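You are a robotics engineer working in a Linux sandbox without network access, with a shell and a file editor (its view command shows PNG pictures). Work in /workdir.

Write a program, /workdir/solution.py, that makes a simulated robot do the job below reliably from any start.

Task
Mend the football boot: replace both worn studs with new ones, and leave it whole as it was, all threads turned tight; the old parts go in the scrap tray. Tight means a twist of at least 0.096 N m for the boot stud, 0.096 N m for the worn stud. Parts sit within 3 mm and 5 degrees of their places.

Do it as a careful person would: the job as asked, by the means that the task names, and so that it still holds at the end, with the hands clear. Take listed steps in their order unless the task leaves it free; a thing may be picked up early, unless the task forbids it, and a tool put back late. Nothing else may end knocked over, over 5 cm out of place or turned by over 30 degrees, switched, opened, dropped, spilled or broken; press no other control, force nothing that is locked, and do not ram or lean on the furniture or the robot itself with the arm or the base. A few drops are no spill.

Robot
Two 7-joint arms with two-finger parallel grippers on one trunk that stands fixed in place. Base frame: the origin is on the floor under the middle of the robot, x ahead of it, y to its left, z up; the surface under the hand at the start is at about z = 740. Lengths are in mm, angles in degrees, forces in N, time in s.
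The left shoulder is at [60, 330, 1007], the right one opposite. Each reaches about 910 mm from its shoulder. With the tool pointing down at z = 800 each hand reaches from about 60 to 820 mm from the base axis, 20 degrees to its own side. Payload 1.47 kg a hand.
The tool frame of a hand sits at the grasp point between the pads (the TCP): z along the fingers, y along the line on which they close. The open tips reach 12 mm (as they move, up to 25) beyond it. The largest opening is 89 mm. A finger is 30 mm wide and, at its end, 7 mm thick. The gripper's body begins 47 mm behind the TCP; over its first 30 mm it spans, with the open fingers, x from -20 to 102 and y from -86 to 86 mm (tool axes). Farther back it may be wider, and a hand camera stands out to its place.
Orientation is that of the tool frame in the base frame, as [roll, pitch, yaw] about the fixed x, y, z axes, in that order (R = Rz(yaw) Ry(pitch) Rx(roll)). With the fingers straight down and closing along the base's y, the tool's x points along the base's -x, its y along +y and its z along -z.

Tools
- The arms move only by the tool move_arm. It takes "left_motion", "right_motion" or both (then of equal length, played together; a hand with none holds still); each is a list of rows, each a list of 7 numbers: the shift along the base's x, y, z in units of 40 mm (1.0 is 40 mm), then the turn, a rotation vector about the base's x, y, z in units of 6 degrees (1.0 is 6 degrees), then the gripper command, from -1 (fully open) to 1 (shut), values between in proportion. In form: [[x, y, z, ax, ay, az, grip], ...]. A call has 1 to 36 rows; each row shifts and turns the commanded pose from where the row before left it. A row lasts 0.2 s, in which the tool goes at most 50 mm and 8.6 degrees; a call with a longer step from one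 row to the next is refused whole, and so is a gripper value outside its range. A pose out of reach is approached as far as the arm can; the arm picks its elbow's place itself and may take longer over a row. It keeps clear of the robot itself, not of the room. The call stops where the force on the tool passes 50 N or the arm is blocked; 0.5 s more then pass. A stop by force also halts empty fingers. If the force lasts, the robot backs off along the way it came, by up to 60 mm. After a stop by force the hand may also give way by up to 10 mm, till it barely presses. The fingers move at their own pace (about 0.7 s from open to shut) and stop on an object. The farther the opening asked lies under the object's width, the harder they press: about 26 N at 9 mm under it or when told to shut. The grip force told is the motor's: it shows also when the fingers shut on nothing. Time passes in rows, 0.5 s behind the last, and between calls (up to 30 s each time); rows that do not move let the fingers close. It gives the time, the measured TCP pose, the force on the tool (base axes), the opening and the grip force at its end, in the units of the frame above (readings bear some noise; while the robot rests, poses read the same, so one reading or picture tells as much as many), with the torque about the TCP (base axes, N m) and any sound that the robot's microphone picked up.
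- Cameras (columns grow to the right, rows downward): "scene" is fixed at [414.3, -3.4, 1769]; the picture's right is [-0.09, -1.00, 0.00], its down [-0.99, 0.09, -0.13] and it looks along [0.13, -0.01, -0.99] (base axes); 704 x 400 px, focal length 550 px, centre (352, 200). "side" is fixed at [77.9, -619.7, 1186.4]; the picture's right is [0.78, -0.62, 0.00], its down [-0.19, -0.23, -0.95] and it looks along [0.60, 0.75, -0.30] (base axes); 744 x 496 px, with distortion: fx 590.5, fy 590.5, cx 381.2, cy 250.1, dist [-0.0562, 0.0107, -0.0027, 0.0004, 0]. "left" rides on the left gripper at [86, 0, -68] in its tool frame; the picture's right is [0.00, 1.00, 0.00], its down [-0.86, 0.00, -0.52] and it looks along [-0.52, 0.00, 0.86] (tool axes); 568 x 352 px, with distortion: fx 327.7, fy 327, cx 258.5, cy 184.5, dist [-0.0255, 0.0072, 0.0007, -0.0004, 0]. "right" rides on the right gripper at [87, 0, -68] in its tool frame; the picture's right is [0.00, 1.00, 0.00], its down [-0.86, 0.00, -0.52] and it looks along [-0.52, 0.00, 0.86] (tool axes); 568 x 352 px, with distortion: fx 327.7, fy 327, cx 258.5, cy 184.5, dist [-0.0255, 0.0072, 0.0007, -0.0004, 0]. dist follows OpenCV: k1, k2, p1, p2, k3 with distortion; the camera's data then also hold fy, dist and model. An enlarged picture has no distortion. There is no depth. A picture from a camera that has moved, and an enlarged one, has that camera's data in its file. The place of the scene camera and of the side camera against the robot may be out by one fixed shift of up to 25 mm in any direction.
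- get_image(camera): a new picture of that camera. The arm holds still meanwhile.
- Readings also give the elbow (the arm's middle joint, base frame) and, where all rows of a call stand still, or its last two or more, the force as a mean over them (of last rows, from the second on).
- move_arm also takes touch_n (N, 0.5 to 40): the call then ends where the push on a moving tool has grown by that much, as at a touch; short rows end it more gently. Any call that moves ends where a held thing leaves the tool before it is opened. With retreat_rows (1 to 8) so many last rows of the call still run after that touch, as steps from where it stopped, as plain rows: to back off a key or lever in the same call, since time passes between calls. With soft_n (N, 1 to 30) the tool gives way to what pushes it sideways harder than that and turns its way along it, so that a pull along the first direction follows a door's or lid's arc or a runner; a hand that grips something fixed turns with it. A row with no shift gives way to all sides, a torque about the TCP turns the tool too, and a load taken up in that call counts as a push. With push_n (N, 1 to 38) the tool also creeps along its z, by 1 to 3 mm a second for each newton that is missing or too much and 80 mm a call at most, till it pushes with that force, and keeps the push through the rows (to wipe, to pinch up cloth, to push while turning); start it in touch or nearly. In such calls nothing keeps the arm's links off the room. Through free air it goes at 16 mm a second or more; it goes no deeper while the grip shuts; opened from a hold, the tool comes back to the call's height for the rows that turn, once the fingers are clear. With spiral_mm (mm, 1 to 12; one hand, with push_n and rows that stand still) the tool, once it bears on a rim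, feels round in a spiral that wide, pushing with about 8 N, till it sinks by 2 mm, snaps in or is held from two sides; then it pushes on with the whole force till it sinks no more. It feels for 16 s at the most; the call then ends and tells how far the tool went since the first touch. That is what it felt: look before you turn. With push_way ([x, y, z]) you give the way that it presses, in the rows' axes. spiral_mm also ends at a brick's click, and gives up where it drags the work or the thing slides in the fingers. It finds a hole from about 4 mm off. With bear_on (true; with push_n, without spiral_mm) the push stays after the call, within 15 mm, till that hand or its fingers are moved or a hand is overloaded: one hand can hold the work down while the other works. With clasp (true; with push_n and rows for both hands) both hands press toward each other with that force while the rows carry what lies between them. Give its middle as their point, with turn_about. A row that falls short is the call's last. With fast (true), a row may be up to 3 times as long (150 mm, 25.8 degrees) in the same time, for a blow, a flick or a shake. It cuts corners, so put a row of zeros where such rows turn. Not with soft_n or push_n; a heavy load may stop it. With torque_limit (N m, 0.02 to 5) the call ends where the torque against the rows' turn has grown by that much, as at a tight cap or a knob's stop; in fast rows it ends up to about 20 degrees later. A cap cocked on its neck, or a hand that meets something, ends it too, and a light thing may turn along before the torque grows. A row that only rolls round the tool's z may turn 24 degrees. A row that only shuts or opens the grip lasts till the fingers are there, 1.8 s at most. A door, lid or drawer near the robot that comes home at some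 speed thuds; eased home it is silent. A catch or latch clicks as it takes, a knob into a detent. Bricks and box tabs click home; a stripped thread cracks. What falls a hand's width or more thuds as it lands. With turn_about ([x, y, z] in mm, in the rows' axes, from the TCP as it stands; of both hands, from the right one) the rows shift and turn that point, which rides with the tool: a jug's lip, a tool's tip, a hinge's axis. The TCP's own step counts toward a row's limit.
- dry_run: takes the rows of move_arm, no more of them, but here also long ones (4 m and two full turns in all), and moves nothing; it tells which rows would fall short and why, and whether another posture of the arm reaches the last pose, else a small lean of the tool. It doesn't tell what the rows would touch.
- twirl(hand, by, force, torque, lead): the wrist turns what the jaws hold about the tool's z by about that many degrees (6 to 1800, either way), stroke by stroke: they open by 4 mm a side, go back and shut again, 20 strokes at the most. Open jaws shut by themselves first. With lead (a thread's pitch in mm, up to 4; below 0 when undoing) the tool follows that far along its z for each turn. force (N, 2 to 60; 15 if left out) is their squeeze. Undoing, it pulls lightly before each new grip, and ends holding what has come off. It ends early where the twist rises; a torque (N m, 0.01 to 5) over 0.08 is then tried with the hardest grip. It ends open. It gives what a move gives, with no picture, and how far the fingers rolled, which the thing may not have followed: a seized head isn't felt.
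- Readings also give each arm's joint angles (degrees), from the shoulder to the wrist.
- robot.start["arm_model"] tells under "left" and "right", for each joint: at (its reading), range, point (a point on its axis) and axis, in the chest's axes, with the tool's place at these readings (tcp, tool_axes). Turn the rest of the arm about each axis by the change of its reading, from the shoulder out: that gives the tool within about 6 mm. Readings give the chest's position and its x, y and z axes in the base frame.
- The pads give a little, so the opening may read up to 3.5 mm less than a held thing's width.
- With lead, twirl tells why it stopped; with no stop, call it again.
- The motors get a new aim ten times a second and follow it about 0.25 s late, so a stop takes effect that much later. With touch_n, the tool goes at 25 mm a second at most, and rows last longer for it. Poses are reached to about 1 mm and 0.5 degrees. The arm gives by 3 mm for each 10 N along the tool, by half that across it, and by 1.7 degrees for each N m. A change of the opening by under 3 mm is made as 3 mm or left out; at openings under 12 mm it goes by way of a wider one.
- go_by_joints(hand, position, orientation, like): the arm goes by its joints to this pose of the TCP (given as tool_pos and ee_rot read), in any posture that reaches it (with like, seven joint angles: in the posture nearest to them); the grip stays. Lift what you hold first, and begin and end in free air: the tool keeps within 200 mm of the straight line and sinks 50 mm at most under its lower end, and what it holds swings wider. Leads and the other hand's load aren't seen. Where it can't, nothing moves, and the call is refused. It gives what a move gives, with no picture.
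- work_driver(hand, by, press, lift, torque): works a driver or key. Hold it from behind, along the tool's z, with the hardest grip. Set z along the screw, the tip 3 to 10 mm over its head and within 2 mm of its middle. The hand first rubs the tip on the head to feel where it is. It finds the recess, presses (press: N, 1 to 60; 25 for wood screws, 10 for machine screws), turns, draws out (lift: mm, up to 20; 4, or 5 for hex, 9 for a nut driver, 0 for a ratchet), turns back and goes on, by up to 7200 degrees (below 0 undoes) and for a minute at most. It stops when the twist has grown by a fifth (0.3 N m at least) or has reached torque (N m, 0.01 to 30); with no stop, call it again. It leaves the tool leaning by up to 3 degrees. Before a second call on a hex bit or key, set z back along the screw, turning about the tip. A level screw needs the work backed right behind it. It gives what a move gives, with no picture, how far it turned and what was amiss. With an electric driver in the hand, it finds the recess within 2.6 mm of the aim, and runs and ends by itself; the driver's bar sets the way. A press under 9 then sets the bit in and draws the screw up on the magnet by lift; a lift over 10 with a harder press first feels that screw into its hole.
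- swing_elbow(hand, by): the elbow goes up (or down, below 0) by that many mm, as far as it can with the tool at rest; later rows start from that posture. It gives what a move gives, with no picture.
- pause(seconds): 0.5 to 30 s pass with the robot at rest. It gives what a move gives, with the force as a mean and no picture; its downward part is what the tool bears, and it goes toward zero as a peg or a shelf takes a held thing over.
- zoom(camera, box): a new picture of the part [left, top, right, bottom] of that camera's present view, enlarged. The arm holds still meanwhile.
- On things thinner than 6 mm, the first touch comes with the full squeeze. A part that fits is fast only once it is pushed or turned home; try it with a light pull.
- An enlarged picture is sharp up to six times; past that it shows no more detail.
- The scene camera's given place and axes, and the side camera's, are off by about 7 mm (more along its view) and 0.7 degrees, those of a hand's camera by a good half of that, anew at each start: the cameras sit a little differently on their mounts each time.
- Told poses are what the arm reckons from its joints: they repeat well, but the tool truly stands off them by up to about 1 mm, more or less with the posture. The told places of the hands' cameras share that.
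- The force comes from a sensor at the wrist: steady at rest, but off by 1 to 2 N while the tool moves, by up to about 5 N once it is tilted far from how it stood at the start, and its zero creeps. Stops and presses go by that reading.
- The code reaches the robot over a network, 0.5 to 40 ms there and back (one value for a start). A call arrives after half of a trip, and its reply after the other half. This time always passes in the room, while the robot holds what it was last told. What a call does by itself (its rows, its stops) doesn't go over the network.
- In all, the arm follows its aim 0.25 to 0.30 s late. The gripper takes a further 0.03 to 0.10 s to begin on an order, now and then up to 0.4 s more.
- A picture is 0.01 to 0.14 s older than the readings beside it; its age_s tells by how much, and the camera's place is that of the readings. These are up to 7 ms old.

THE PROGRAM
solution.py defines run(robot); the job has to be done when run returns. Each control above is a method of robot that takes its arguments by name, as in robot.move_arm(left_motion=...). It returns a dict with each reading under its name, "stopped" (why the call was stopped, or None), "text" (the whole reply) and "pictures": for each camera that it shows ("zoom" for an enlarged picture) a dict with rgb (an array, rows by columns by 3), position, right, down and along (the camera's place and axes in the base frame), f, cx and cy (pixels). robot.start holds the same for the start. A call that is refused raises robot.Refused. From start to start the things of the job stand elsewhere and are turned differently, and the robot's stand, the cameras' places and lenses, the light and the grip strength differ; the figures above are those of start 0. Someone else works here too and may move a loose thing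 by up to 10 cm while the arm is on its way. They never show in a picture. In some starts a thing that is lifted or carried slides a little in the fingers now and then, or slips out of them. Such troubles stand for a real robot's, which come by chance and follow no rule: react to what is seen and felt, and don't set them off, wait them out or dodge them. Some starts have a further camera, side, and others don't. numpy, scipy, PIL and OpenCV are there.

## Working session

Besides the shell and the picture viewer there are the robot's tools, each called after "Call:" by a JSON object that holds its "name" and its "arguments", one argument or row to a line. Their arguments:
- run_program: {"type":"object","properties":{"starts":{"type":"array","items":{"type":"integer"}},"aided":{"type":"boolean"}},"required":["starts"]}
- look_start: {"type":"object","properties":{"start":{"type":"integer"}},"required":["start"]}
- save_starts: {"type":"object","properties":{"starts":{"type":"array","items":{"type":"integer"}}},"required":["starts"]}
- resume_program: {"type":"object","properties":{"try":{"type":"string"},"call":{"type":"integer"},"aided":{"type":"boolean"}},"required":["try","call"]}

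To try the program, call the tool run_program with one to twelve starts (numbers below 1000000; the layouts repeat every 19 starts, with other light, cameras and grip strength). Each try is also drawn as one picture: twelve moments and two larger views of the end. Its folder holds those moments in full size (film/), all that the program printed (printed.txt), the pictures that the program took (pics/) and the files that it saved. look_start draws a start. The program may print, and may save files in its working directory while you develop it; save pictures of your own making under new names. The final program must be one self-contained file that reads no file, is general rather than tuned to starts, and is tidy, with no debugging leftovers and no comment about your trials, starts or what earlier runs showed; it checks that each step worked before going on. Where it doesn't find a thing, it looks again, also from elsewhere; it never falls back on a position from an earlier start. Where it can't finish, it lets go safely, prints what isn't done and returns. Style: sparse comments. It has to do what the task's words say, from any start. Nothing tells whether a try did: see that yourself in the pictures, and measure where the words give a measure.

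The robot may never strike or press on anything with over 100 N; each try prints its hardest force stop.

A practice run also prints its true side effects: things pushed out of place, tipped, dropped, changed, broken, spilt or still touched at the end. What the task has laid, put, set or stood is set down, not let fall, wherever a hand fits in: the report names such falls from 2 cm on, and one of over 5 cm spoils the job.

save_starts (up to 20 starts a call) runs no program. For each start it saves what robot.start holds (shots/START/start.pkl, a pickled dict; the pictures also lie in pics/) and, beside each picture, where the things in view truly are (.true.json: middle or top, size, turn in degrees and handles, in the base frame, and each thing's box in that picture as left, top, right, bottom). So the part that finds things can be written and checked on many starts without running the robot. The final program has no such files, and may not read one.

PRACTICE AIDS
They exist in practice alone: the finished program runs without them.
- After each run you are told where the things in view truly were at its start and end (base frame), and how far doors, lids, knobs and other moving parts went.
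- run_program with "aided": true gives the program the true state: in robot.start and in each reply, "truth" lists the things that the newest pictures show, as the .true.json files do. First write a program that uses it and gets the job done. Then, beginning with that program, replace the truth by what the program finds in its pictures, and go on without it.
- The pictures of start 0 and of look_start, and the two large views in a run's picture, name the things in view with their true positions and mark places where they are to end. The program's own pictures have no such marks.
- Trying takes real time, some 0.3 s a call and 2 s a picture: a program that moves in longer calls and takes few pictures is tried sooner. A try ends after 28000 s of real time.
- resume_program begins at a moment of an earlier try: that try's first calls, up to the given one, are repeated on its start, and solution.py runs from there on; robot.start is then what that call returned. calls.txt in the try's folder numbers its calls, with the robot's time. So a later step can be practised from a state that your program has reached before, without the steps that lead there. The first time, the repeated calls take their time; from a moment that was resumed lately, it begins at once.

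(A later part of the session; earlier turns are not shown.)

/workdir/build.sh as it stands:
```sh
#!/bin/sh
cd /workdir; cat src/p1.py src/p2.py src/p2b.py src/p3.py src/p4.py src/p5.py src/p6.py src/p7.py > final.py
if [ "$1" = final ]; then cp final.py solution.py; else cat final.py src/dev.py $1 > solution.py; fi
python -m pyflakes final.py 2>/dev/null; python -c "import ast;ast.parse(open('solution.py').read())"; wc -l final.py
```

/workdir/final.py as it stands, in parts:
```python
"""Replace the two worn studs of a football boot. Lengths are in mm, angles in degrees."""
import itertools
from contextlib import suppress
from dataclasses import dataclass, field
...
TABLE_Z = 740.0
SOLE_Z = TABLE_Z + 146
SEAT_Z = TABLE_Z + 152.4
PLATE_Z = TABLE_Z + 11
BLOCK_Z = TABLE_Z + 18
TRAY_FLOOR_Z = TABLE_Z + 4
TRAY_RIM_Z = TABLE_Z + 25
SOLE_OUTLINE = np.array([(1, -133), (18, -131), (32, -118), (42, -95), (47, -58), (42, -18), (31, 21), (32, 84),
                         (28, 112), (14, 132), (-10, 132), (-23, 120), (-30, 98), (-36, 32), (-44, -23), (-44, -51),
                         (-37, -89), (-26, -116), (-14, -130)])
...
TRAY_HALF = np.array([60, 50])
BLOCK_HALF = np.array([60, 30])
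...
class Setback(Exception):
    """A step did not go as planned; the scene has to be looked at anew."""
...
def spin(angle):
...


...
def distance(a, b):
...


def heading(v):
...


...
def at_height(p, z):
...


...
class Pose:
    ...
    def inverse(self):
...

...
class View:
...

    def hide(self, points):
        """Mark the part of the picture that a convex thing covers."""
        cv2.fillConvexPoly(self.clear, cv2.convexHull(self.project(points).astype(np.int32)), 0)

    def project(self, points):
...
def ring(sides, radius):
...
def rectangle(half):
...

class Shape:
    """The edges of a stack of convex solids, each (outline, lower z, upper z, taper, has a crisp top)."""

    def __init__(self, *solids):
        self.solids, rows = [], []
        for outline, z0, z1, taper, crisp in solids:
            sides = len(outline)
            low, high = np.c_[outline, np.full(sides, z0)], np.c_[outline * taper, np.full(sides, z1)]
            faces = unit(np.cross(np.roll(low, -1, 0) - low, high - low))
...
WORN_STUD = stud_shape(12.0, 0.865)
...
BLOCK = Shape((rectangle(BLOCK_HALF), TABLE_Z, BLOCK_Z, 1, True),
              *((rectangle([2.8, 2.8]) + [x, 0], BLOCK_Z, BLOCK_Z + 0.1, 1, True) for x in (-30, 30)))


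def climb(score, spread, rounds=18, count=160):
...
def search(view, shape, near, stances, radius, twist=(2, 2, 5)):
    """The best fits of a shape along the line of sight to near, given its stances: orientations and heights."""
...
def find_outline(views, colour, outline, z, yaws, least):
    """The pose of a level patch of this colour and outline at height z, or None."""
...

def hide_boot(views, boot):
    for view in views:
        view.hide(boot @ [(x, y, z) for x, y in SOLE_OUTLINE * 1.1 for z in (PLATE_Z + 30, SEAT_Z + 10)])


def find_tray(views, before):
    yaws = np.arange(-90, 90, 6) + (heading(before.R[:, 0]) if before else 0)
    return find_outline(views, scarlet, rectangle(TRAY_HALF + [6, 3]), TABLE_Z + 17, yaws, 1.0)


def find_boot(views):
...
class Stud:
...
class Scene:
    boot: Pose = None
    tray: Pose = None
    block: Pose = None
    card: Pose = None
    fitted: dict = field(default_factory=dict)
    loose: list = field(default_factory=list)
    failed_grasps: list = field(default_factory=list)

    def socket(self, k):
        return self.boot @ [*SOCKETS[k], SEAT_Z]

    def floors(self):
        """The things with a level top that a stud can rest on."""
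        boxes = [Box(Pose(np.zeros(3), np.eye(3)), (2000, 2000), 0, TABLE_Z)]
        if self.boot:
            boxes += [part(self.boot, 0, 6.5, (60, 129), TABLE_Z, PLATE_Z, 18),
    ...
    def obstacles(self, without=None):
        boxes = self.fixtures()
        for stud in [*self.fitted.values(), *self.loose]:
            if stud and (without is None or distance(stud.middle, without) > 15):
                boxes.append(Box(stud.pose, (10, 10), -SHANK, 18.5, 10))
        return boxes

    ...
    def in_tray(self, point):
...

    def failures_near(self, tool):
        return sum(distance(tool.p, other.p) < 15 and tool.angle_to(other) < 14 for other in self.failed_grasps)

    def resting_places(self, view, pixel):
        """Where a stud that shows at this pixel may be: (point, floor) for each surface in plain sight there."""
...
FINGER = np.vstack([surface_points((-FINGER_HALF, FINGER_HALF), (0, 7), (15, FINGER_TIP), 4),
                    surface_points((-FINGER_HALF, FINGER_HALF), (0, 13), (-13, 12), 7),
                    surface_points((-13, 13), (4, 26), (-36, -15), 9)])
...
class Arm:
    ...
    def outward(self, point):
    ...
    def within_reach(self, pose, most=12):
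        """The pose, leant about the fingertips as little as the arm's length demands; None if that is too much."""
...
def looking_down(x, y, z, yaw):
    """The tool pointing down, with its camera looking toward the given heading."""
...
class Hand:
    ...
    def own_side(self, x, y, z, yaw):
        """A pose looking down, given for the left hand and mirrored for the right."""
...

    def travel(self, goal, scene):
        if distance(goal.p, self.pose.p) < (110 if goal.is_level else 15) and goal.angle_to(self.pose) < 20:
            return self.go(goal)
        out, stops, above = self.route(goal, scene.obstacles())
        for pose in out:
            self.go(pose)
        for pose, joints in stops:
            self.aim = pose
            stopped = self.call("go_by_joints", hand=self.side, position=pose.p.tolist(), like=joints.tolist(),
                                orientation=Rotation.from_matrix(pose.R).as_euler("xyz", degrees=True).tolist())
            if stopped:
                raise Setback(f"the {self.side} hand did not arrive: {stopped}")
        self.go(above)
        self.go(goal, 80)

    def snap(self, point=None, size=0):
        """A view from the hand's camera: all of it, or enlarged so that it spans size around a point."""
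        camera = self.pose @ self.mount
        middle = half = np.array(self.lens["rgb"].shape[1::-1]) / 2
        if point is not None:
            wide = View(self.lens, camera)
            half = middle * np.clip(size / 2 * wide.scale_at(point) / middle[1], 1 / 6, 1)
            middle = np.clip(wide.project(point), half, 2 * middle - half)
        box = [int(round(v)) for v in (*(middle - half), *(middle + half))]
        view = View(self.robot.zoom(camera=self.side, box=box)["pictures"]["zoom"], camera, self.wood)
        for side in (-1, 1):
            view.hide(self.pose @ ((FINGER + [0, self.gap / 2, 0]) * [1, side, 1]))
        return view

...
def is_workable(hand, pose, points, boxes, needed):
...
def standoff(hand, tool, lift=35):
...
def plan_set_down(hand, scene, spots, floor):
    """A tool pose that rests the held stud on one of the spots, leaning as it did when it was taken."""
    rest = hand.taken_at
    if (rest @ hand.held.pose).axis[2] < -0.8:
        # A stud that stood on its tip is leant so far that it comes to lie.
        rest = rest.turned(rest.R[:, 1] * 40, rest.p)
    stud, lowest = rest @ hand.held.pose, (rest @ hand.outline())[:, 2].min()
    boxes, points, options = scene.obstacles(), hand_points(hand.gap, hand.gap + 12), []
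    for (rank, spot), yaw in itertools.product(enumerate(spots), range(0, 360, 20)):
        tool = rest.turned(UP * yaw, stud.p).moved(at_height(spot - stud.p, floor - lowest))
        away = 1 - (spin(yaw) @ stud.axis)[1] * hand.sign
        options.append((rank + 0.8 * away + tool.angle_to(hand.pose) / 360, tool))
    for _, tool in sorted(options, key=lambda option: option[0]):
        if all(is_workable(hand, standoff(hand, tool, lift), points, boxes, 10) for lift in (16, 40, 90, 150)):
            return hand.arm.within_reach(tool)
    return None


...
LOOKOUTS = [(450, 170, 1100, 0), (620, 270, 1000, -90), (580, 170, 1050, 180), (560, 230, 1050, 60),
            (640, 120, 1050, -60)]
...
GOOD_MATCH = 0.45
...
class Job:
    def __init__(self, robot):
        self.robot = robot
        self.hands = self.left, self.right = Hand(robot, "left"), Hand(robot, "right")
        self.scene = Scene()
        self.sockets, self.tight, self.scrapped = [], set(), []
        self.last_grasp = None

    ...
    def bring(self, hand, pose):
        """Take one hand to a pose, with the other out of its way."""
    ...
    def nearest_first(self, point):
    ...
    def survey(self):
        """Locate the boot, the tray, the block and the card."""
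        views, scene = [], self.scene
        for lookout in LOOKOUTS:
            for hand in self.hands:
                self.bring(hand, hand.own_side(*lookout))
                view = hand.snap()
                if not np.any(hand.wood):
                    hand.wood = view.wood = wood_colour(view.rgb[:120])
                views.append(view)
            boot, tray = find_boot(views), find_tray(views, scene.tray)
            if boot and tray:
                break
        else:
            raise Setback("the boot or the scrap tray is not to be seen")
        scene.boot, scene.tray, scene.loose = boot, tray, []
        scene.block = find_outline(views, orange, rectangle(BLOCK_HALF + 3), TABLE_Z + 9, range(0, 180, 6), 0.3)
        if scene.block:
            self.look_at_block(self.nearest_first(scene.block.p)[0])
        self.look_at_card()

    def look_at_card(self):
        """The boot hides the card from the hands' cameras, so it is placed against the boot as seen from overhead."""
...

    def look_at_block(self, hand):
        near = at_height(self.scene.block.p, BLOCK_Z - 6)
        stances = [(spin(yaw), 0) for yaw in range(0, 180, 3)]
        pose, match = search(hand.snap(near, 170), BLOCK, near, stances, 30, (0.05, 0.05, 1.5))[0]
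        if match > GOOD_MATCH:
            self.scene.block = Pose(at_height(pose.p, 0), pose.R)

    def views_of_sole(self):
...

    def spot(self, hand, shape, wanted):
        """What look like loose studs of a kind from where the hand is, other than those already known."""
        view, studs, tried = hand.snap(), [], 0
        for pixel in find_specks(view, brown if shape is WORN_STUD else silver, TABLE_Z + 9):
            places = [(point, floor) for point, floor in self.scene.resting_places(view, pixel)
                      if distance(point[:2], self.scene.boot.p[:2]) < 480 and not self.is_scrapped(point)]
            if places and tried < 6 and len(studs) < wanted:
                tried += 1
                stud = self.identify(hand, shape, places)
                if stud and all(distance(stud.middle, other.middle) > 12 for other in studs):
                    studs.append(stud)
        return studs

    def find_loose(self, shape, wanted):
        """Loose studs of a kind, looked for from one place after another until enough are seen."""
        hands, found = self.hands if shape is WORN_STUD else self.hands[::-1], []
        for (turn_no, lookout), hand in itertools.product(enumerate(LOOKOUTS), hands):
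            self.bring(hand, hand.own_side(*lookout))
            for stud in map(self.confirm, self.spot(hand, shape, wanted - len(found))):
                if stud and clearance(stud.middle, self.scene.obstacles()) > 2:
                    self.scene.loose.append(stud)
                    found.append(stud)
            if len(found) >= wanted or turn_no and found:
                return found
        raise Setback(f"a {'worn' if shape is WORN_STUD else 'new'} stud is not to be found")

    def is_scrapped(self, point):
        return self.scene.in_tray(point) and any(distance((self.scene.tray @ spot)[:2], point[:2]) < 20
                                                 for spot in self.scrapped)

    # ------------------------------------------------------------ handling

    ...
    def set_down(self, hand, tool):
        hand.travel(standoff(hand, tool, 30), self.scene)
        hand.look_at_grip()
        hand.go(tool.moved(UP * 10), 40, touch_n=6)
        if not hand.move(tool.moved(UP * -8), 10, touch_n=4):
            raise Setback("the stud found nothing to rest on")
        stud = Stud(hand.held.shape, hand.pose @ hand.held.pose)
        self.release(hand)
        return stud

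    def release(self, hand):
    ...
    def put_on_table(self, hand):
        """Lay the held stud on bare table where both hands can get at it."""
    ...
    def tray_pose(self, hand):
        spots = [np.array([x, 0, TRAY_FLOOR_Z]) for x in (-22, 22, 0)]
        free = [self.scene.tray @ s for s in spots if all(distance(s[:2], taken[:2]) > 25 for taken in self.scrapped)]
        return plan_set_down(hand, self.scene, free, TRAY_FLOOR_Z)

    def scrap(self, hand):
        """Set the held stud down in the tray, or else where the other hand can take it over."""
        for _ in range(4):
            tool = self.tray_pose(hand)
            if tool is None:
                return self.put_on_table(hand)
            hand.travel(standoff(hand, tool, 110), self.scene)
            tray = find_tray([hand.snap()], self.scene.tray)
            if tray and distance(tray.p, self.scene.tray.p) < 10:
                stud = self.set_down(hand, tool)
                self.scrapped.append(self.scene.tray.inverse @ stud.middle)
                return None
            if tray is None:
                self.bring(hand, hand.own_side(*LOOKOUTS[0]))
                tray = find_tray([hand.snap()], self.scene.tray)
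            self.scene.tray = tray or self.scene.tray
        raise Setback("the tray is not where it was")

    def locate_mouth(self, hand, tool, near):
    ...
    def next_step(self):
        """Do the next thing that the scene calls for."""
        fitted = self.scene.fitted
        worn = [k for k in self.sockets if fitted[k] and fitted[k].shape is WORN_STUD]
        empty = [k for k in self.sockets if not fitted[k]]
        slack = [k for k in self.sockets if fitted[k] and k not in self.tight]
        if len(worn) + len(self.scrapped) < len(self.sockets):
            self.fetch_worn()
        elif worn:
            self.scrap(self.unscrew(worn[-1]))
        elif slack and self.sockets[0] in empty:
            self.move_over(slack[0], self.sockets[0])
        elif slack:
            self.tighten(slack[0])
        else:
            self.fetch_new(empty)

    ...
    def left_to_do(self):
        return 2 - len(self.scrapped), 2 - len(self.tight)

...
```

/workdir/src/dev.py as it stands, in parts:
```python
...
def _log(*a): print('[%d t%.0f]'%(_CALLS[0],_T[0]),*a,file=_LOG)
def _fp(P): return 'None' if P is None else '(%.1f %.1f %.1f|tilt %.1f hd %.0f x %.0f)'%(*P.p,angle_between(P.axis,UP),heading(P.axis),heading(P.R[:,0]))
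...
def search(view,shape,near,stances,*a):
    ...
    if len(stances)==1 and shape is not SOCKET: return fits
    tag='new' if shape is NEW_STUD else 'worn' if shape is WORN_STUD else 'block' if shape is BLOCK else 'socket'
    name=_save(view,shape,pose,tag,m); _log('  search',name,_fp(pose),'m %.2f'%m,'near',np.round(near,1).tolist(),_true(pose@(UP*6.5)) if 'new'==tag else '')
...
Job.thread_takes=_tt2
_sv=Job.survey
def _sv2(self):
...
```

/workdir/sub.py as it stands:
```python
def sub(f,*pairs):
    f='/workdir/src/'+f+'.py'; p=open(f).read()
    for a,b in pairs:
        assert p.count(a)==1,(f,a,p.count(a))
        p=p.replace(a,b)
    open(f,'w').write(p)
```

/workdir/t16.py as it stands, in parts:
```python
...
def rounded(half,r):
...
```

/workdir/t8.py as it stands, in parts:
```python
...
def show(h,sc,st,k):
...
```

```bash
cd /workdir && python - <<'E'
from sub import sub
sub('p2',
('''class Shape:''','''def rounded(half, radius):
    corners = ring(12, radius) @ spin(-15)[:2, :2]
    return corners + np.sign(corners) * (half - radius)


class Shape:'''),
('''for x in (-30, 30)))
''','''for x in (-30, 30)))
TRAY = Shape((rounded(TRAY_HALF, 11), TABLE_Z, TRAY_RIM_Z - 1, 1, False))
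'''))
sub('p3',
('''def find_tray(views, before):
    yaws = np.arange(-90, 90, 6) + (heading(before.R[:, 0]) if before else 0)
    return find_outline(views, scarlet, rectangle(TRAY_HALF + [6, 3]), TABLE_Z + 17, yaws, 1.0)
''','''def find_tray(views):
    return find_outline(views, scarlet, rectangle(TRAY_HALF + 3), TABLE_Z + 15, range(0, 180, 6), 1.0)


def find_block(views):
    return find_outline(views, orange, rectangle(BLOCK_HALF + 3), TABLE_Z + 9, range(0, 180, 6), 0.3)
'''))
sub('p4',
('''    loose: list = field(default_factory=list)
''','''    loose: list = field(default_factory=list)
    scrap: list = field(default_factory=list)
'''),
('''*self.fitted.values(), *self.loose]''','''*self.fitted.values(), *self.loose, *self.scrap]'''))
sub('p5',
('''    def travel(self, goal, scene):
''','''    def travel(self, goal, scene):
        if goal is None:
            raise Setback(f"the {self.side} hand does not reach that far")
'''))
sub('p6',
('''    for _, tool in sorted(options, key=lambda option: option[0]):
        if all(is_workable(hand, standoff(hand, tool, lift), points, boxes, 10) for lift in (16, 40, 90, 150)):
''','''    for needed, (_, tool) in itertools.product((10, 4), sorted(options, key=lambda option: option[0])):
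        if all(is_workable(hand, standoff(hand, tool, lift), points, boxes, needed) for lift in (16, 40, 90, 150)):
'''))
sub('p7',
('''self.sockets, self.tight, self.scrapped = [], set(), []''','''self.sockets, self.tight = [], set()'''),
('''            boot, tray = find_boot(views), find_tray(views, scene.tray)
            if boot and tray:
                break
        else:
            raise Setback("the boot or the scrap tray is not to be seen")
        scene.boot, scene.tray, scene.loose = boot, tray, []
        scene.block = find_outline(views, orange, rectangle(BLOCK_HALF + 3), TABLE_Z + 9, range(0, 180, 6), 0.3)
        if scene.block:
            self.look_at_block(self.nearest_first(scene.block.p)[0])
        self.look_at_card()
''','''            boot = find_boot(views)
            beside = [view.without(boot_hull(boot)) for view in views] if boot else None
            tray = boot and find_tray(beside)
            if tray:
                break
        else:
            raise Setback("the boot or the scrap tray is not to be seen")
        block = find_block(beside)
        scene.boot, scene.loose = boot, []
        scene.tray = self.look_closely(self.nearest_first(tray.p)[0], TRAY, tray) or tray
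        scene.block = block and (self.look_closely(self.nearest_first(block.p)[0], BLOCK, block) or block)
        self.look_at_card()
'''),
('''    def look_at_block(self, hand):
        near = at_height(self.scene.block.p, BLOCK_Z - 6)
        stances = [(spin(yaw), 0) for yaw in range(0, 180, 3)]
        pose, match = search(hand.snap(near, 170), BLOCK, near, stances, 30, (0.05, 0.05, 1.5))[0]
        if match > GOOD_MATCH:
            self.scene.block = Pose(at_height(pose.p, 0), pose.R)
''','''    def look_closely(self, hand, shape, rough):
        """The pose of an oblong thing on the table, from its edges in an enlarged view; None if they do not show."""
        near = at_height(rough.p, TABLE_Z + 12)
        stances = [(spin(yaw), 0) for yaw in range(0, 180, 3)]
        pose, match = search(hand.snap(near, 180), shape, near, stances, 30, (0.05, 0.05, 1.5))[0]
        return Pose(at_height(pose.p, 0), pose.R) if match > GOOD_MATCH else None

    def look_in_tray(self, hand):
        """Locate the tray from above, and note the worn studs that lie in it."""
        scene = self.scene
        for yaw in (0, -40, 40):
            yaw += heading(hand.arm.outward(scene.tray.p))
            x, y, _ = scene.tray.p - spin(yaw)[:, 0] * 30
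            self.bring(hand, hand.arm.within_reach(looking_down(x, y, SOLE_Z + 110, yaw), 25))
            rough = find_tray([hand.snap().without(boot_hull(scene.boot))])
            tray, before = rough and self.look_closely(hand, TRAY, rough), scene.tray
            scene.tray = tray or rough or before
            if tray and distance(tray.p, before.p) < 25:
                scene.scrap = []
                scene.scrap = self.spot(hand, WORN_STUD, 2, scene.in_tray)
                return
        raise Setback("the tray is not where it was")
'''),
('''    def spot(self, hand, shape, wanted):''','''    def spot(self, hand, shape, wanted, within):'''),
('''self.scene.resting_places(view, pixel)
                      if distance(point[:2], self.scene.boot.p[:2]) < 480 and not self.is_scrapped(point)]
''','''self.scene.resting_places(view, pixel) if within(point)]
'''),
('''self.spot(hand, shape, wanted - len(found))''','''self.spot(hand, shape, wanted - len(found), self.scene.in_work_area)'''),
('''    def is_scrapped(self, point):
        return self.scene.in_tray(point) and any(distance((self.scene.tray @ spot)[:2], point[:2]) < 20
                                                 for spot in self.scrapped)

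''',''),
('''        spots = [np.array([x, 0, TRAY_FLOOR_Z]) for x in (-22, 22, 0)]
        free = [self.scene.tray @ s for s in spots if all(distance(s[:2], taken[:2]) > 25 for taken in self.scrapped)]
''','''        spots = self.scene.tray @ [(x, y, TRAY_FLOOR_Z) for y in (0, -14, 14) for x in (-24, 24)]
        free = [spot for spot in spots if all(distance(spot, stud.middle) > 25 for stud in self.scene.scrap)]
'''),
('''        for _ in range(4):
            tool = self.tray_pose(hand)
            if tool is None:
                return self.put_on_table(hand)
            hand.travel(standoff(hand, tool, 110), self.scene)
            tray = find_tray([hand.snap()], self.scene.tray)
            if tray and distance(tray.p, self.scene.tray.p) < 10:
                stud = self.set_down(hand, tool)
                self.scrapped.append(self.scene.tray.inverse @ stud.middle)
                return None
            if tray is None:
                self.bring(hand, hand.own_side(*LOOKOUTS[0]))
                tray = find_tray([hand.snap()], self.scene.tray)
            self.scene.tray = tray or self.scene.tray
        raise Setback("the tray is not where it was")
''','''        if self.tray_pose(hand):
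            self.look_in_tray(hand)
        tool = self.tray_pose(hand)
        if tool is None:
            return self.put_on_table(hand)
        self.set_down(hand, tool)
        self.look_in_tray(hand)
'''),
('''        stud = Stud(hand.held.shape, hand.pose @ hand.held.pose)
        self.release(hand)
        return stud
''','''        self.release(hand)
'''),
('''            self.scrapped.append(self.scene.tray.inverse @ stud.middle)
''','''            self.scene.scrap.append(stud)
'''),
('''len(worn) + len(self.scrapped)''','''len(worn) + len(self.scene.scrap)'''),
('''2 - len(self.scrapped)''','''2 - len(self.scene.scrap)'''))
sub('p4',('''    def failures_near(''','''    def in_work_area(self, point):
        return distance(point[:2], self.boot.p[:2]) < 480

    def failures_near('''))
sub('p3',('''def hide_boot(views, boot):
    for view in views:
        view.hide(boot @ [(x, y, z) for x, y in SOLE_OUTLINE * 1.1 for z in (PLATE_Z + 30, SEAT_Z + 10)])
''','''def boot_hull(boot):
    return boot @ [(x, y, z) for x, y in SOLE_OUTLINE * 1.1 for z in (PLATE_Z + 30, SEAT_Z + 10)]
'''))
sub('p2',('''    def hide(self, points):
        """Mark the part of the picture that a convex thing covers."""
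        cv2.fillConvexPoly(self.clear, cv2.convexHull(self.project(points).astype(np.int32)), 0)
''','''    def without(self, points):
        """The same view, with the part that a convex thing covers marked as hidden."""
        view = copy.copy(self)
        view.clear = cv2.fillConvexPoly(self.clear.copy(), cv2.convexHull(self.project(points).astype(np.int32)), 0)
        return view
'''))
sub('p1',('import itertools\n','import copy\nimport itertools\n'))
sub('p5',('''            view.hide(self.pose @ ((FINGER''','''            view = view.without(self.pose @ ((FINGER'''))
sub('dev',("'block' if shape is BLOCK else","'block' if shape is BLOCK else 'tray' if shape is TRAY else"),
("_sv=Job.survey","""_lt=Job.look_in_tray
def _lt2(self,hand):
    _lt(self,hand); s=self.scene; _log('= TRAY',_fp(s.tray),[(s.tray.inverse@x.middle).round(0).tolist() for x in s.scrap])
Job.look_in_tray=_lt2
_sv=Job.survey"""))
E
./build.sh; grep -n "scrapped\|hide" final.py; python - <<'E'
exec(open('/workdir/final.py').read())
print(rounded(TRAY_HALF,11).round(1))
E
for s in 22 25 56 38; do echo == $s; grep "SETBACK in next\|^\[[0-9]* t[0-9]*\] > \(unscrew\|scrap\|insert\|fetch\|move_over\|tighten\|pick\|put\)" runs/020_start$s/log.txt | cut -c1-110 | sed 's/\[\([0-9]*\) t[0-9]*\]/\1/' | tr '\n' ';'; echo; done
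```

```text
1523 final.py
1100:        """The boot hides the card from the hands' cameras, so it is placed against the boot as seen from overhead."""
[[ 59.6  41.8]
 [ 56.8  46.8]
 [ 51.8  49.6]
 [-51.8  49.6]
 [-56.8  46.8]
 [-59.6  41.8]
 [-59.6 -41.8]
 [-56.8 -46.8]
 [-51.8 -49.6]
 [ 51.8 -49.6]
 [ 56.8 -46.8]
 [ 59.6 -41.8]]
== 22
41 > unscrew 0;56 > scrap left;59 ! SETBACK in next_step a stud slipped from the left hand;74 > fetch_worn;79 > pick_loose left (678.0 181.8 745.3|tilt 1.2 hd -84 x 46);91 > scrap left;115 > unscrew 3;131 > scrap right;131 > put_on_table right;137 ! SETBACK in next_step a stud slipped from the right hand;153 > fetch_worn;160 > pick_loose left (449.4 -57.5 745.1|tilt 35.8 hd 37 x 37);174 > scrap left;176 ! SETBACK in next_step a stud slipped from the left hand;189 > fetch_worn;195 > pick_loose left (522.5 -91.6 748.5|tilt 89.9 hd -7 x -79);206 > scrap left;233 > fetch_new;243 > pick_loose right (627.2 -232.7 762.9|tilt 2.0 hd -63 x 2);254 > insert right 3;300 > tighten 3;329 > fetch_new;336 > pick_loose right (727.9 -196.9 745.1|tilt 1.1 hd -169 x 46);347 > insert right 0;376 > tighten 0;
== 25
45 > unscrew 0;61 > scrap left;85 > unscrew 3;100 > scrap left;124 > fetch_new;135 > pick_loose right (687.5 -184.6 762.6|tilt 2.3 hd -93 x 1);146 > insert right 3;180 > tighten 3;205 > fetch_new;212 > pick_loose right (638.5 -233.9 750.8|tilt 105.6 hd -91 x 88);223 > insert right 0;227 ! SETBACK in next_step a stud slipped from the right hand;238 > fetch_new;247 > pick_loose right (552.4 -52.2 745.2|tilt 34.5 hd 114 x 116);259 > insert right 0;293 > tighten 0;
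== 56
46 > unscrew 0;61 > scrap left;82 > unscrew 3;99 > scrap right;99 > put_on_table right;123 > fetch_worn;130 > pick_loose left (447.7 -58.9 744.9|tilt 0.4 hd -134 x 40);143 > scrap left;168 > fetch_new;180 > pick_loose right (582.0 -368.7 750.4|tilt 104.7 hd -110 x 70);191 > insert right 0;226 > move_over 0 3;237 > insert right 3;268 > tighten 3;295 > fetch_new;303 > pick_loose right (634.9 -287.1 750.3|tilt 105.6 hd 80 x -102);307 ! SETBACK in next_step the stud is no longer where it was;322 > fetch_new;348 > pick_loose right (727.4 -275.5 750.4|tilt 104.7 hd 158 x -23);360 > insert right 0;360 > put_on_table right;381 > fetch_new;387 > pick_loose left (449.4 -59.6 750.4|tilt 105.5 hd -103 x 76);399 > insert left 0;431 > tighten 0;
== 38
48 > unscrew 0;65 > scrap left;93 > unscrew 3;109 > scrap left;116 ! SETBACK in next_step the left hand did not arrive: stopped in row 3 (left hand): the force on the;117 > put_on_table left;141 > fetch_worn;147 > pick_loose left (450.9 62.8 745.2|tilt 1.1 hd -141 x 42);158 > scrap left;166 ! SETBACK in next_step the left hand did not arrive: stopped in row 3 (left hand): the force on the;167 > put_on_table left;193 > fetch_worn;199 > pick_loose left (654.3 232.3 749.3|tilt 1.1 hd -65 x 47);210 > scrap left;238 > fetch_new;249 > pick_loose right (648.5 -276.2 750.6|tilt 105.1 hd -82 x 99);260 > insert right 0;297 > move_over 0 3;309 > insert right 3;339 > tighten 3;362 > fetch_new;370 > pick_loose right (639.3 -172.7 748.2|tilt 89.8 hd 86 x 31);382 > insert right 0;382 > put_on_table right;407 > fetch_new;415 > pick_loose right (451.1 -60.3 748.3|tilt 88.6 hd -73 x -55);419 ! SETBACK in next_step the stud is no longer where it was;433 > fetch_new;442 > pick_loose right (479.4 29.9 750.8|tilt 105.3 hd -114 x 66);456 > insert right 0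;489 > tighten 0;
```

Call:
{"name": "run_program", "arguments": {
  "starts": [33,40,41,43,44,45,46,48,49,50,51,57]
}}

```text
start 33: the program ran to its end; ended at 742 s after 439 calls; force stops 0; side effects: none; picture: runs/021_start33/film.png
truly, at the start (base frame, mm): boot stud middle [512.0, -216.0, 749.0], turned 82.0 degrees; boot stud middle [629.0, 148.0, 899.0], turned -90.0 degrees; boot stud middle [577.0, 23.0, 899.0], turned -90.0 degrees; boot stud middle [628.0, -178.0, 764.0], turned 94.0 degrees; boot stud middle [584.0, -33.0, 899.0], turned -90.0 degrees; boot stud middle [640.0, -33.0, 899.0], turned -90.0 degrees; worn stud middle [586.0, 148.0, 896.0], turned -90.0 degrees; worn stud middle [639.0, 23.0, 896.0], turned -90.0 degrees; scrap tray top [600.0, 339.0, 744.0], turned -82.0 degrees
truly, at the end (base frame, mm): boot stud middle [512.0, -216.0, 749.0], turned 82.0 degrees; boot stud middle [629.0, 148.0, 899.0], turned -90.0 degrees; boot stud middle [577.0, 23.0, 899.0], turned -90.0 degrees; boot stud middle [628.0, -178.0, 764.0], turned 94.0 degrees; boot stud middle [584.0, -33.0, 899.0], turned -90.0 degrees; boot stud middle [640.0, -33.0, 899.0], turned -90.0 degrees; worn stud middle [451.0, 63.0, 748.0], turned -20.0 degrees; worn stud middle [639.0, 23.0, 896.0], turned -90.0 degrees; scrap tray top [600.0, 339.0, 744.0], turned -82.0 degrees; scrap tray middle [600.0, 339.0, 752.0], turned -82.0 degrees; stud block middle [598.0, -180.0, 749.0], turned -86.0 degrees; football boot middle [608.0, 51.0, 816.0], turned -90.0 degrees
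Setback: the left hand has no free way
Setback: the stud is no longer where it was
Setback: the left hand has no free way
Setback: the left hand has no free way
Setback: the left hand has no free way
Setback: the left hand has no free way
Setback: the left hand has no free way
Setback: the left hand has no free way
Setback: the left hand has no free way
Setback: the left hand has no free way
Not done: 2 worn studs to scrap, 2 new studs to fit.

start 40: the program ran to its end; ended at 774 s after 437 calls; force stops 0; side effects: none; picture: runs/021_start40/film.png
truly, at the start (base frame, mm): boot stud middle [572.0, -234.0, 764.0], turned 96.0 degrees; boot stud middle [629.0, 98.0, 899.0], turned -90.0 degrees; boot stud middle [577.0, -27.0, 899.0], turned -90.0 degrees; boot stud middle [688.0, -192.0, 749.0], turned 51.0 degrees; boot stud middle [584.0, -83.0, 899.0], turned -90.0 degrees; boot stud middle [640.0, -83.0, 899.0], turned -90.0 degrees; worn stud middle [586.0, 98.0, 896.0], turned -90.0 degrees; worn stud middle [639.0, -27.0, 896.0], turned -90.0 degrees; scrap tray top [634.0, 242.0, 744.0], turned -98.0 degrees; football boot middle [608.0, 1.0, 816.0], turned -90.0 degrees; scrap tray middle [634.0, 242.0, 752.0], turned -98.0 degrees
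truly, at the end (base frame, mm): boot stud middle [572.0, -234.0, 764.0], turned 96.0 degrees; boot stud middle [629.0, 98.0, 899.0], turned -90.0 degrees; boot stud middle [577.0, -27.0, 899.0], turned -90.0 degrees; boot stud middle [688.0, -192.0, 749.0], turned 51.0 degrees; boot stud middle [584.0, -83.0, 899.0], turned -90.0 degrees; boot stud middle [640.0, -83.0, 899.0], turned -90.0 degrees; worn stud middle [450.0, 59.0, 749.0], turned -163.0 degrees; worn stud middle [639.0, -27.0, 896.0], turned -90.0 degrees; scrap tray top [634.0, 242.0, 744.0], turned -98.0 degrees; stud block middle [602.0, -231.0, 749.0], turned -84.0 degrees; scrap tray middle [634.0, 242.0, 752.0], turned -98.0 degrees; football boot middle [608.0, 1.0, 816.0], turned -90.0 degrees
Setback: the left hand has no free way
Setback: the left hand has no free way
Setback: the left hand has no free way
Setback: the left hand has no free way
Setback: the left hand has no free way
Setback: the left hand has no free way
Setback: the left hand has no free way
Setback: the left hand has no free way
Setback: the left hand has no free way
Setback: the left hand has no free way
Not done: 2 worn studs to scrap, 2 new studs to fit.

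start 41: the program ran to its end; ended at 795 s after 446 calls; force stops 0; side effects: none; picture: runs/021_start41/film.png
truly, at the start (base frame, mm): boot stud middle [628.0, -230.0, 764.0], turned 90.0 degrees; boot stud middle [679.0, 98.0, 899.0], turned -90.0 degrees; boot stud middle [627.0, -27.0, 899.0], turned -90.0 degrees; boot stud middle [728.0, -197.0, 751.0], turned -164.0 degrees; boot stud middle [634.0, -83.0, 899.0], turned -90.0 degrees; boot stud middle [690.0, -83.0, 899.0], turned -90.0 degrees; worn stud middle [636.0, 98.0, 896.0], turned -90.0 degrees; worn stud middle [689.0, -27.0, 896.0], turned -90.0 degrees; scrap tray top [722.0, 261.0, 744.0], turned -94.0 degrees
truly, at the end (base frame, mm): boot stud middle [628.0, -230.0, 764.0], turned 90.0 degrees; boot stud middle [679.0, 98.0, 899.0], turned -90.0 degrees; boot stud middle [627.0, -27.0, 899.0], turned -90.0 degrees; boot stud middle [728.0, -197.0, 751.0], turned -164.0 degrees; boot stud middle [634.0, -83.0, 899.0], turned -90.0 degrees; boot stud middle [690.0, -83.0, 899.0], turned -90.0 degrees; worn stud middle [450.0, 60.0, 749.0], turned -139.0 degrees; worn stud middle [689.0, -27.0, 896.0], turned -90.0 degrees; scrap tray top [722.0, 261.0, 744.0], turned -94.0 degrees; stud block middle [658.0, -230.0, 749.0], turned -90.0 degrees; scrap tray middle [722.0, 261.0, 752.0], turned -94.0 degrees; football boot middle [658.0, 1.0, 816.0], turned -90.0 degrees
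Setback: the left hand has no free way
Setback: the left hand has no free way
Setback: the left hand has no free way
Setback: the left hand has no free way
Setback: the left hand has no free way
Setback: the left hand has no free way
Setback: the left hand has no free way
Setback: the left hand has no free way
Setback: the left hand has no free way
Setback: the left hand has no free way
Not done: 2 worn studs to scrap, 2 new studs to fit.

start 43: the program ran to its end; ended at 788 s after 441 calls; force stops 0; side effects: none; picture: runs/021_start43/film.png
truly, at the start (base frame, mm): boot stud middle [597.0, -199.0, 749.0], turned -155.0 degrees; boot stud middle [679.0, 48.0, 899.0], turned -90.0 degrees; boot stud middle [627.0, -77.0, 899.0], turned -90.0 degrees; boot stud middle [743.0, -298.0, 749.0], turned -57.0 degrees; boot stud middle [634.0, -133.0, 899.0], turned -90.0 degrees; boot stud middle [690.0, -133.0, 899.0], turned -90.0 degrees; worn stud middle [636.0, 48.0, 896.0], turned -90.0 degrees; worn stud middle [689.0, -77.0, 896.0], turned -90.0 degrees; scrap tray top [689.0, 226.0, 744.0], turned -68.0 degrees; football boot middle [658.0, -49.0, 816.0], turned -90.0 degrees; stud block middle [658.0, -279.0, 749.0], turned -89.0 degrees
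truly, at the end (base frame, mm): boot stud middle [597.0, -199.0, 749.0], turned -155.0 degrees; boot stud middle [679.0, 48.0, 899.0], turned -90.0 degrees; boot stud middle [627.0, -77.0, 899.0], turned -90.0 degrees; boot stud middle [743.0, -298.0, 749.0], turned -57.0 degrees; boot stud middle [634.0, -133.0, 899.0], turned -90.0 degrees; boot stud middle [690.0, -133.0, 899.0], turned -90.0 degrees; worn stud middle [450.0, 57.0, 749.0], turned -141.0 degrees; worn stud middle [689.0, -77.0, 896.0], turned -90.0 degrees; scrap tray top [689.0, 226.0, 744.0], turned -68.0 degrees; stud block middle [658.0, -279.0, 749.0], turned -89.0 degrees; scrap tray middle [689.0, 226.0, 752.0], turned -68.0 degrees; football boot middle [658.0, -49.0, 816.0], turned -90.0 degrees
Setback: the left hand has no free way
Setback: the left hand has no free way
Setback: the left hand has no free way
Setback: the left hand has no free way
Setback: the left hand has no free way
Setback: the left hand has no free way
Setback: the left hand has no free way
Setback: the left hand has no free way
Setback: the left hand has no free way
Setback: the left hand has no free way
Not done: 2 worn studs to scrap, 2 new studs to fit.

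start 44: the program ran to its end; ended at 765 s after 416 calls; force stops 0; side effects: none; picture: runs/021_start44/film.png
truly, at the start (base frame, mm): boot stud middle [638.0, -243.0, 749.0], turned -155.0 degrees; boot stud middle [679.0, 148.0, 899.0], turned -90.0 degrees; boot stud middle [627.0, 23.0, 899.0], turned -90.0 degrees; boot stud middle [688.0, -184.0, 764.0], turned 91.0 degrees; boot stud middle [634.0, -33.0, 899.0], turned -90.0 degrees; boot stud middle [690.0, -33.0, 899.0], turned -90.0 degrees; worn stud middle [636.0, 148.0, 896.0], turned -90.0 degrees; worn stud middle [689.0, 23.0, 896.0], turned -90.0 degrees; scrap tray top [634.0, 314.0, 744.0], turned -109.0 degrees; scrap tray middle [634.0, 314.0, 752.0], turned -109.0 degrees; football boot middle [658.0, 51.0, 816.0], turned -90.0 degrees
truly, at the end (base frame, mm): boot stud middle [638.0, -243.0, 749.0], turned -155.0 degrees; boot stud middle [679.0, 148.0, 899.0], turned -90.0 degrees; boot stud middle [627.0, 23.0, 899.0], turned -90.0 degrees; boot stud middle [688.0, -184.0, 764.0], turned 91.0 degrees; boot stud middle [634.0, -33.0, 899.0], turned -90.0 degrees; boot stud middle [690.0, -33.0, 899.0], turned -90.0 degrees; worn stud middle [451.0, 64.0, 748.0], turned 178.0 degrees; worn stud middle [689.0, 23.0, 896.0], turned -90.0 degrees; scrap tray top [634.0, 314.0, 744.0], turned -109.0 degrees; scrap tray middle [634.0, 314.0, 752.0], turned -109.0 degrees; stud block middle [658.0, -185.0, 749.0], turned -89.0 degrees; football boot middle [658.0, 51.0, 816.0], turned -90.0 degrees
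Setback: the left hand has no free way
Setback: the left hand has no free way
Setback: the left hand has no free way
Setback: the left hand has no free way
Setback: the left hand has no free way
Setback: the left hand has no free way
Setback: the stud is no longer where it was
Setback: the left hand has no free way
Setback: the left hand has no free way
Setback: the left hand has no free way
Not done: 2 worn studs to scrap, 2 new studs to fit.

start 45: the program ran to its end; ended at 805 s after 437 calls; force stops 0; side effects: none; picture: runs/021_start45/film.png
truly, at the start (base frame, mm): boot stud middle [540.0, -193.0, 749.0], turned 90.0 degrees; boot stud middle [679.0, 148.0, 899.0], turned -90.0 degrees; boot stud middle [627.0, 23.0, 899.0], turned -90.0 degrees; boot stud middle [682.0, -201.0, 764.0], turned 84.0 degrees; boot stud middle [634.0, -33.0, 899.0], turned -90.0 degrees; boot stud middle [690.0, -33.0, 899.0], turned -90.0 degrees; worn stud middle [636.0, 148.0, 896.0], turned -90.0 degrees; worn stud middle [689.0, 23.0, 896.0], turned -90.0 degrees; scrap tray top [695.0, 310.0, 744.0], turned -116.0 degrees
truly, at the end (base frame, mm): boot stud middle [540.0, -193.0, 749.0], turned 90.0 degrees; boot stud middle [679.0, 148.0, 899.0], turned -90.0 degrees; boot stud middle [627.0, 23.0, 899.0], turned -90.0 degrees; boot stud middle [682.0, -201.0, 764.0], turned 84.0 degrees; boot stud middle [634.0, -33.0, 899.0], turned -90.0 degrees; boot stud middle [690.0, -33.0, 899.0], turned -90.0 degrees; worn stud middle [449.0, 57.0, 749.0], turned -110.0 degrees; worn stud middle [689.0, 23.0, 896.0], turned -90.0 degrees; scrap tray top [695.0, 310.0, 744.0], turned -116.0 degrees; stud block middle [652.0, -197.0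, 749.0], turned -96.0 degrees; football boot middle [658.0, 51.0, 816.0], turned -90.0 degrees; scrap tray middle [695.0, 310.0, 752.0], turned -116.0 degrees
Setback: the left hand has no free way
Setback: the left hand has no free way
Setback: the left hand has no free way
Setback: the left hand has no free way
Setback: the left hand has no free way
Setback: the left hand has no free way
Setback: the left hand has no free way
Setback: the left hand has no free way
Setback: the left hand has no free way
Setback: the left hand has no free way
Not done: 2 worn studs to scrap, 2 new studs to fit.

start 46: the program ran to its end; ended at 765 s after 429 calls; force stops 0; side effects: none; picture: runs/021_start46/film.png
truly, at the start (base frame, mm): boot stud middle [600.0, -144.0, 751.0], turned 2.0 degrees; boot stud middle [629.0, 148.0, 899.0], turned -90.0 degrees; boot stud middle [577.0, 23.0, 899.0], turned -90.0 degrees; boot stud middle [519.0, -166.0, 749.0], turned -114.0 degrees; boot stud middle [584.0, -33.0, 899.0], turned -90.0 degrees; boot stud middle [640.0, -33.0, 899.0], turned -90.0 degrees; worn stud middle [586.0, 148.0, 896.0], turned -90.0 degrees; worn stud middle [639.0, 23.0, 896.0], turned -90.0 degrees; scrap tray top [584.0, 292.0, 744.0], turned -84.0 degrees; football boot middle [608.0, 51.0, 816.0], turned -90.0 degrees
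truly, at the end (base frame, mm): boot stud middle [600.0, -144.0, 751.0], turned 2.0 degrees; boot stud middle [629.0, 148.0, 899.0], turned -90.0 degrees; boot stud middle [577.0, 23.0, 899.0], turned -90.0 degrees; boot stud middle [519.0, -166.0, 749.0], turned -114.0 degrees; boot stud middle [584.0, -33.0, 899.0], turned -90.0 degrees; boot stud middle [640.0, -33.0, 899.0], turned -90.0 degrees; worn stud middle [449.0, 60.0, 749.0], turned -140.0 degrees; worn stud middle [639.0, 23.0, 896.0], turned -90.0 degrees; scrap tray top [584.0, 292.0, 744.0], turned -84.0 degrees; scrap tray middle [584.0, 292.0, 752.0], turned -84.0 degrees; stud block middle [609.0, -184.0, 749.0], turned -89.0 degrees; football boot middle [608.0, 51.0, 816.0], turned -90.0 degrees
Setback: the left hand has no free way
Setback: the left hand has no free way
Setback: a stud slipped from the left hand
Setback: the left hand has no free way
Setback: the left hand has no free way
Setback: the left hand has no free way
Setback: the left hand has no free way
Setback: the left hand has no free way
Setback: the left hand has no free way
Setback: the left hand has no free way
Not done: 2 worn studs to scrap, 2 new studs to fit.

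start 48: the program ran to its end; ended at 732 s after 411 calls; force stops 0; side effects: none; picture: runs/021_start48/film.png
truly, at the start (base frame, mm): boot stud middle [499.0, -252.0, 749.0], turned -90.0 degrees; boot stud middle [629.0, 98.0, 899.0], turned -90.0 degrees; boot stud middle [577.0, -27.0, 899.0], turned -90.0 degrees; boot stud middle [638.0, -237.0, 764.0], turned 100.0 degrees; boot stud middle [584.0, -83.0, 899.0], turned -90.0 degrees; boot stud middle [640.0, -83.0, 899.0], turned -90.0 degrees; worn stud middle [586.0, 98.0, 896.0], turned -90.0 degrees; worn stud middle [639.0, -27.0, 896.0], turned -90.0 degrees; scrap tray top [607.0, 263.0, 744.0], turned -95.0 degrees; football boot middle [608.0, 1.0, 816.0], turned -90.0 degrees; scrap tray middle [607.0, 263.0, 752.0], turned -95.0 degrees
truly, at the end (base frame, mm): boot stud middle [499.0, -252.0, 749.0], turned -90.0 degrees; boot stud middle [629.0, 98.0, 899.0], turned -90.0 degrees; boot stud middle [577.0, -27.0, 899.0], turned -90.0 degrees; boot stud middle [638.0, -237.0, 764.0], turned 100.0 degrees; boot stud middle [584.0, -83.0, 899.0], turned -90.0 degrees; boot stud middle [640.0, -83.0, 899.0], turned -90.0 degrees; worn stud middle [449.0, 65.0, 748.0], turned 14.0 degrees; worn stud middle [639.0, -27.0, 896.0], turned -90.0 degrees; scrap tray top [607.0, 263.0, 744.0], turned -95.0 degrees; scrap tray middle [607.0, 263.0, 752.0], turned -95.0 degrees; stud block middle [609.0, -242.0, 749.0], turned -80.0 degrees; football boot middle [608.0, 1.0, 816.0], turned -90.0 degrees
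Setback: the left hand has no free way
Setback: a stud slipped from the left hand
Setback: the left hand has no free way
Setback: the left hand has no free way
Setback: the left hand has no free way
Setback: the left hand has no free way
Setback: the left hand has no free way
Setback: the left hand has no free way
Setback: the left hand has no free way
Setback: the left hand has no free way
Not done: 2 worn studs to scrap, 2 new studs to fit.

start 49: the program ran to its end; ended at 755 s after 428 calls; force stops 0; side effects: none; picture: runs/021_start49/film.png
truly, at the start (base frame, mm): boot stud middle [726.0, -226.0, 749.0], turned 41.0 degrees; boot stud middle [679.0, 48.0, 899.0], turned -90.0 degrees; boot stud middle [627.0, -77.0, 899.0], turned -90.0 degrees; boot stud middle [685.0, -277.0, 764.0], turned 80.0 degrees; boot stud middle [634.0, -133.0, 899.0], turned -90.0 degrees; boot stud middle [690.0, -133.0, 899.0], turned -90.0 degrees; worn stud middle [636.0, 48.0, 896.0], turned -90.0 degrees; worn stud middle [689.0, -77.0, 896.0], turned -90.0 degrees; scrap tray top [688.0, 190.0, 744.0], turned -84.0 degrees
truly, at the end (base frame, mm): boot stud middle [726.0, -226.0, 749.0], turned 41.0 degrees; boot stud middle [679.0, 48.0, 899.0], turned -90.0 degrees; boot stud middle [627.0, -77.0, 899.0], turned -90.0 degrees; boot stud middle [685.0, -277.0, 764.0], turned 80.0 degrees; boot stud middle [634.0, -133.0, 899.0], turned -90.0 degrees; boot stud middle [690.0, -133.0, 899.0], turned -90.0 degrees; worn stud middle [450.0, 61.0, 748.0], turned 62.0 degrees; worn stud middle [689.0, -77.0, 896.0], turned -90.0 degrees; scrap tray top [688.0, 190.0, 744.0], turned -84.0 degrees; stud block middle [656.0, -272.0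, 749.0], turned -100.0 degrees; scrap tray middle [688.0, 190.0, 752.0], turned -84.0 degrees; football boot middle [658.0, -49.0, 816.0], turned -90.0 degrees
Setback: the left hand has no free way
Setback: the left hand has no free way
Setback: the left hand has no free way
Setback: the stud is no longer where it was
Setback: the left hand has no free way
Setback: the left hand has no free way
Setback: the left hand has no free way
Setback: the left hand has no free way
Setback: the left hand has no free way
Setback: the left hand has no free way
Not done: 2 worn studs to scrap, 2 new studs to fit.

start 50: the program ran to its end; ended at 774 s after 442 calls; force stops 0; side effects: none; picture: runs/021_start50/film.png
truly, at the start (base frame, mm): boot stud middle [576.0, -291.0, 764.0], turned 89.0 degrees; boot stud middle [630.0, 48.0, 899.0], turned -90.0 degrees; boot stud middle [577.0, -77.0, 899.0], turned -90.0 degrees; boot stud middle [525.0, -307.0, 748.0], turned -87.0 degrees; boot stud middle [584.0, -133.0, 899.0], turned -90.0 degrees; boot stud middle [640.0, -133.0, 899.0], turned -90.0 degrees; worn stud middle [587.0, 48.0, 896.0], turned -90.0 degrees; worn stud middle [639.0, -77.0, 896.0], turned -90.0 degrees; scrap tray top [658.0, 221.0, 744.0], turned -80.0 degrees; football boot middle [608.0, -49.0, 816.0], turned -90.0 degrees
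truly, at the end (base frame, mm): boot stud middle [576.0, -291.0, 764.0], turned 89.0 degrees; boot stud middle [629.0, 48.0, 899.0], turned -90.0 degrees; boot stud middle [577.0, -77.0, 899.0], turned -90.0 degrees; boot stud middle [525.0, -307.0, 748.0], turned -87.0 degrees; boot stud middle [584.0, -133.0, 899.0], turned -90.0 degrees; boot stud middle [640.0, -133.0, 899.0], turned -90.0 degrees; worn stud middle [452.0, 60.0, 749.0], turned -161.0 degrees; worn stud middle [639.0, -77.0, 896.0], turned -90.0 degrees; scrap tray top [658.0, 221.0, 744.0], turned -80.0 degrees; stud block middle [606.0, -291.0, 749.0], turned -91.0 degrees; scrap tray middle [658.0, 221.0, 752.0], turned -80.0 degrees; football boot middle [608.0, -49.0, 816.0], turned -90.0 degrees
Setback: the left hand has no free way
Setback: the left hand has no free way
Setback: the left hand has no free way
Setback: the left hand has no free way
Setback: the left hand has no free way
Setback: the left hand has no free way
Setback: the left hand has no free way
Setback: the left hand has no free way
Setback: the left hand has no free way
Setback: the left hand has no free way
Not done: 2 worn studs to scrap, 2 new studs to fit.

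start 51: the program ran to its end; ended at 756 s after 438 calls; force stops 0; side effects: none; picture: runs/021_start51/film.png
truly, at the start (base frame, mm): boot stud middle [536.0, -332.0, 749.0], turned -18.0 degrees; boot stud middle [630.0, 48.0, 899.0], turned -90.0 degrees; boot stud middle [577.0, -77.0, 899.0], turned -90.0 degrees; boot stud middle [603.0, -340.0, 749.0], turned -19.0 degrees; boot stud middle [584.0, -133.0, 899.0], turned -90.0 degrees; boot stud middle [640.0, -133.0, 899.0], turned -90.0 degrees; worn stud middle [587.0, 48.0, 896.0], turned -90.0 degrees; worn stud middle [639.0, -77.0, 896.0], turned -90.0 degrees; scrap tray top [597.0, 230.0, 744.0], turned -74.0 degrees; stud block middle [608.0, -280.0, 749.0], turned -90.0 degrees; football boot middle [608.0, -49.0, 816.0], turned -90.0 degrees
truly, at the end (base frame, mm): boot stud middle [536.0, -332.0, 749.0], turned -18.0 degrees; boot stud middle [629.0, 48.0, 899.0], turned -90.0 degrees; boot stud middle [577.0, -77.0, 899.0], turned -90.0 degrees; boot stud middle [603.0, -340.0, 749.0], turned -19.0 degrees; boot stud middle [584.0, -133.0, 899.0], turned -90.0 degrees; boot stud middle [640.0, -133.0, 899.0], turned -90.0 degrees; worn stud middle [450.0, 64.0, 748.0], turned 165.0 degrees; worn stud middle [639.0, -77.0, 896.0], turned -90.0 degrees; scrap tray top [597.0, 230.0, 744.0], turned -74.0 degrees; stud block middle [608.0, -280.0, 749.0], turned -90.0 degrees; scrap tray middle [597.0, 230.0, 752.0], turned -74.0 degrees; football boot middle [608.0, -49.0, 816.0], turned -90.0 degrees
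Setback: the left hand has no free way
Setback: the stud is no longer where it was
Setback: the left hand has no free way
Setback: the left hand has no free way
Setback: the left hand has no free way
Setback: the left hand has no free way
Setback: the left hand has no free way
Setback: the left hand has no free way
Setback: the left hand has no free way
Setback: the left hand has no free way
Not done: 2 worn studs to scrap, 2 new studs to fit.

start 57: the program ran to its end; ended at 753 s after 407 calls; force stops 0; side effects: none; picture: runs/021_start57/film.png
truly, at the start (base frame, mm): boot stud middle [647.0, -283.0, 749.0], turned -146.0 degrees; boot stud middle [629.0, 98.0, 899.0], turned -90.0 degrees; boot stud middle [577.0, -27.0, 899.0], turned -90.0 degrees; boot stud middle [638.0, -168.0, 748.0], turned -4.0 degrees; boot stud middle [584.0, -83.0, 899.0], turned -90.0 degrees; boot stud middle [640.0, -83.0, 899.0], turned -90.0 degrees; worn stud middle [586.0, 98.0, 896.0], turned -90.0 degrees; worn stud middle [639.0, -27.0, 896.0], turned -90.0 degrees; scrap tray top [635.0, 245.0, 744.0], turned -120.0 degrees; football boot middle [608.0, 1.0, 816.0], turned -90.0 degrees
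truly, at the end (base frame, mm): boot stud middle [647.0, -283.0, 749.0], turned -146.0 degrees; boot stud middle [629.0, 98.0, 899.0], turned -90.0 degrees; boot stud middle [577.0, -27.0, 899.0], turned -90.0 degrees; boot stud middle [638.0, -168.0, 748.0], turned -4.0 degrees; boot stud middle [584.0, -83.0, 899.0], turned -90.0 degrees; boot stud middle [640.0, -83.0, 899.0], turned -90.0 degrees; worn stud middle [451.0, 62.0, 748.0], turned 174.0 degrees; worn stud middle [639.0, -27.0, 896.0], turned -90.0 degrees; scrap tray top [635.0, 245.0, 744.0], turned -120.0 degrees; stud block middle [619.0, -227.0, 749.0], turned -94.0 degrees; scrap tray middle [635.0, 245.0, 752.0], turned -120.0 degrees; football boot middle [608.0, 1.0, 816.0], turned -90.0 degrees
Setback: the left hand has no free way
Setback: the left hand has no free way
Setback: the left hand has no free way
Setback: the left hand has no free way
Setback: a stud slipped from the left hand
Setback: the left hand has no free way
Setback: the left hand has no free way
Setback: the left hand has no free way
Setback: the left hand has no free way
Setback: the left hand has no free way
Not done: 2 worn studs to scrap, 2 new studs to fit.
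```

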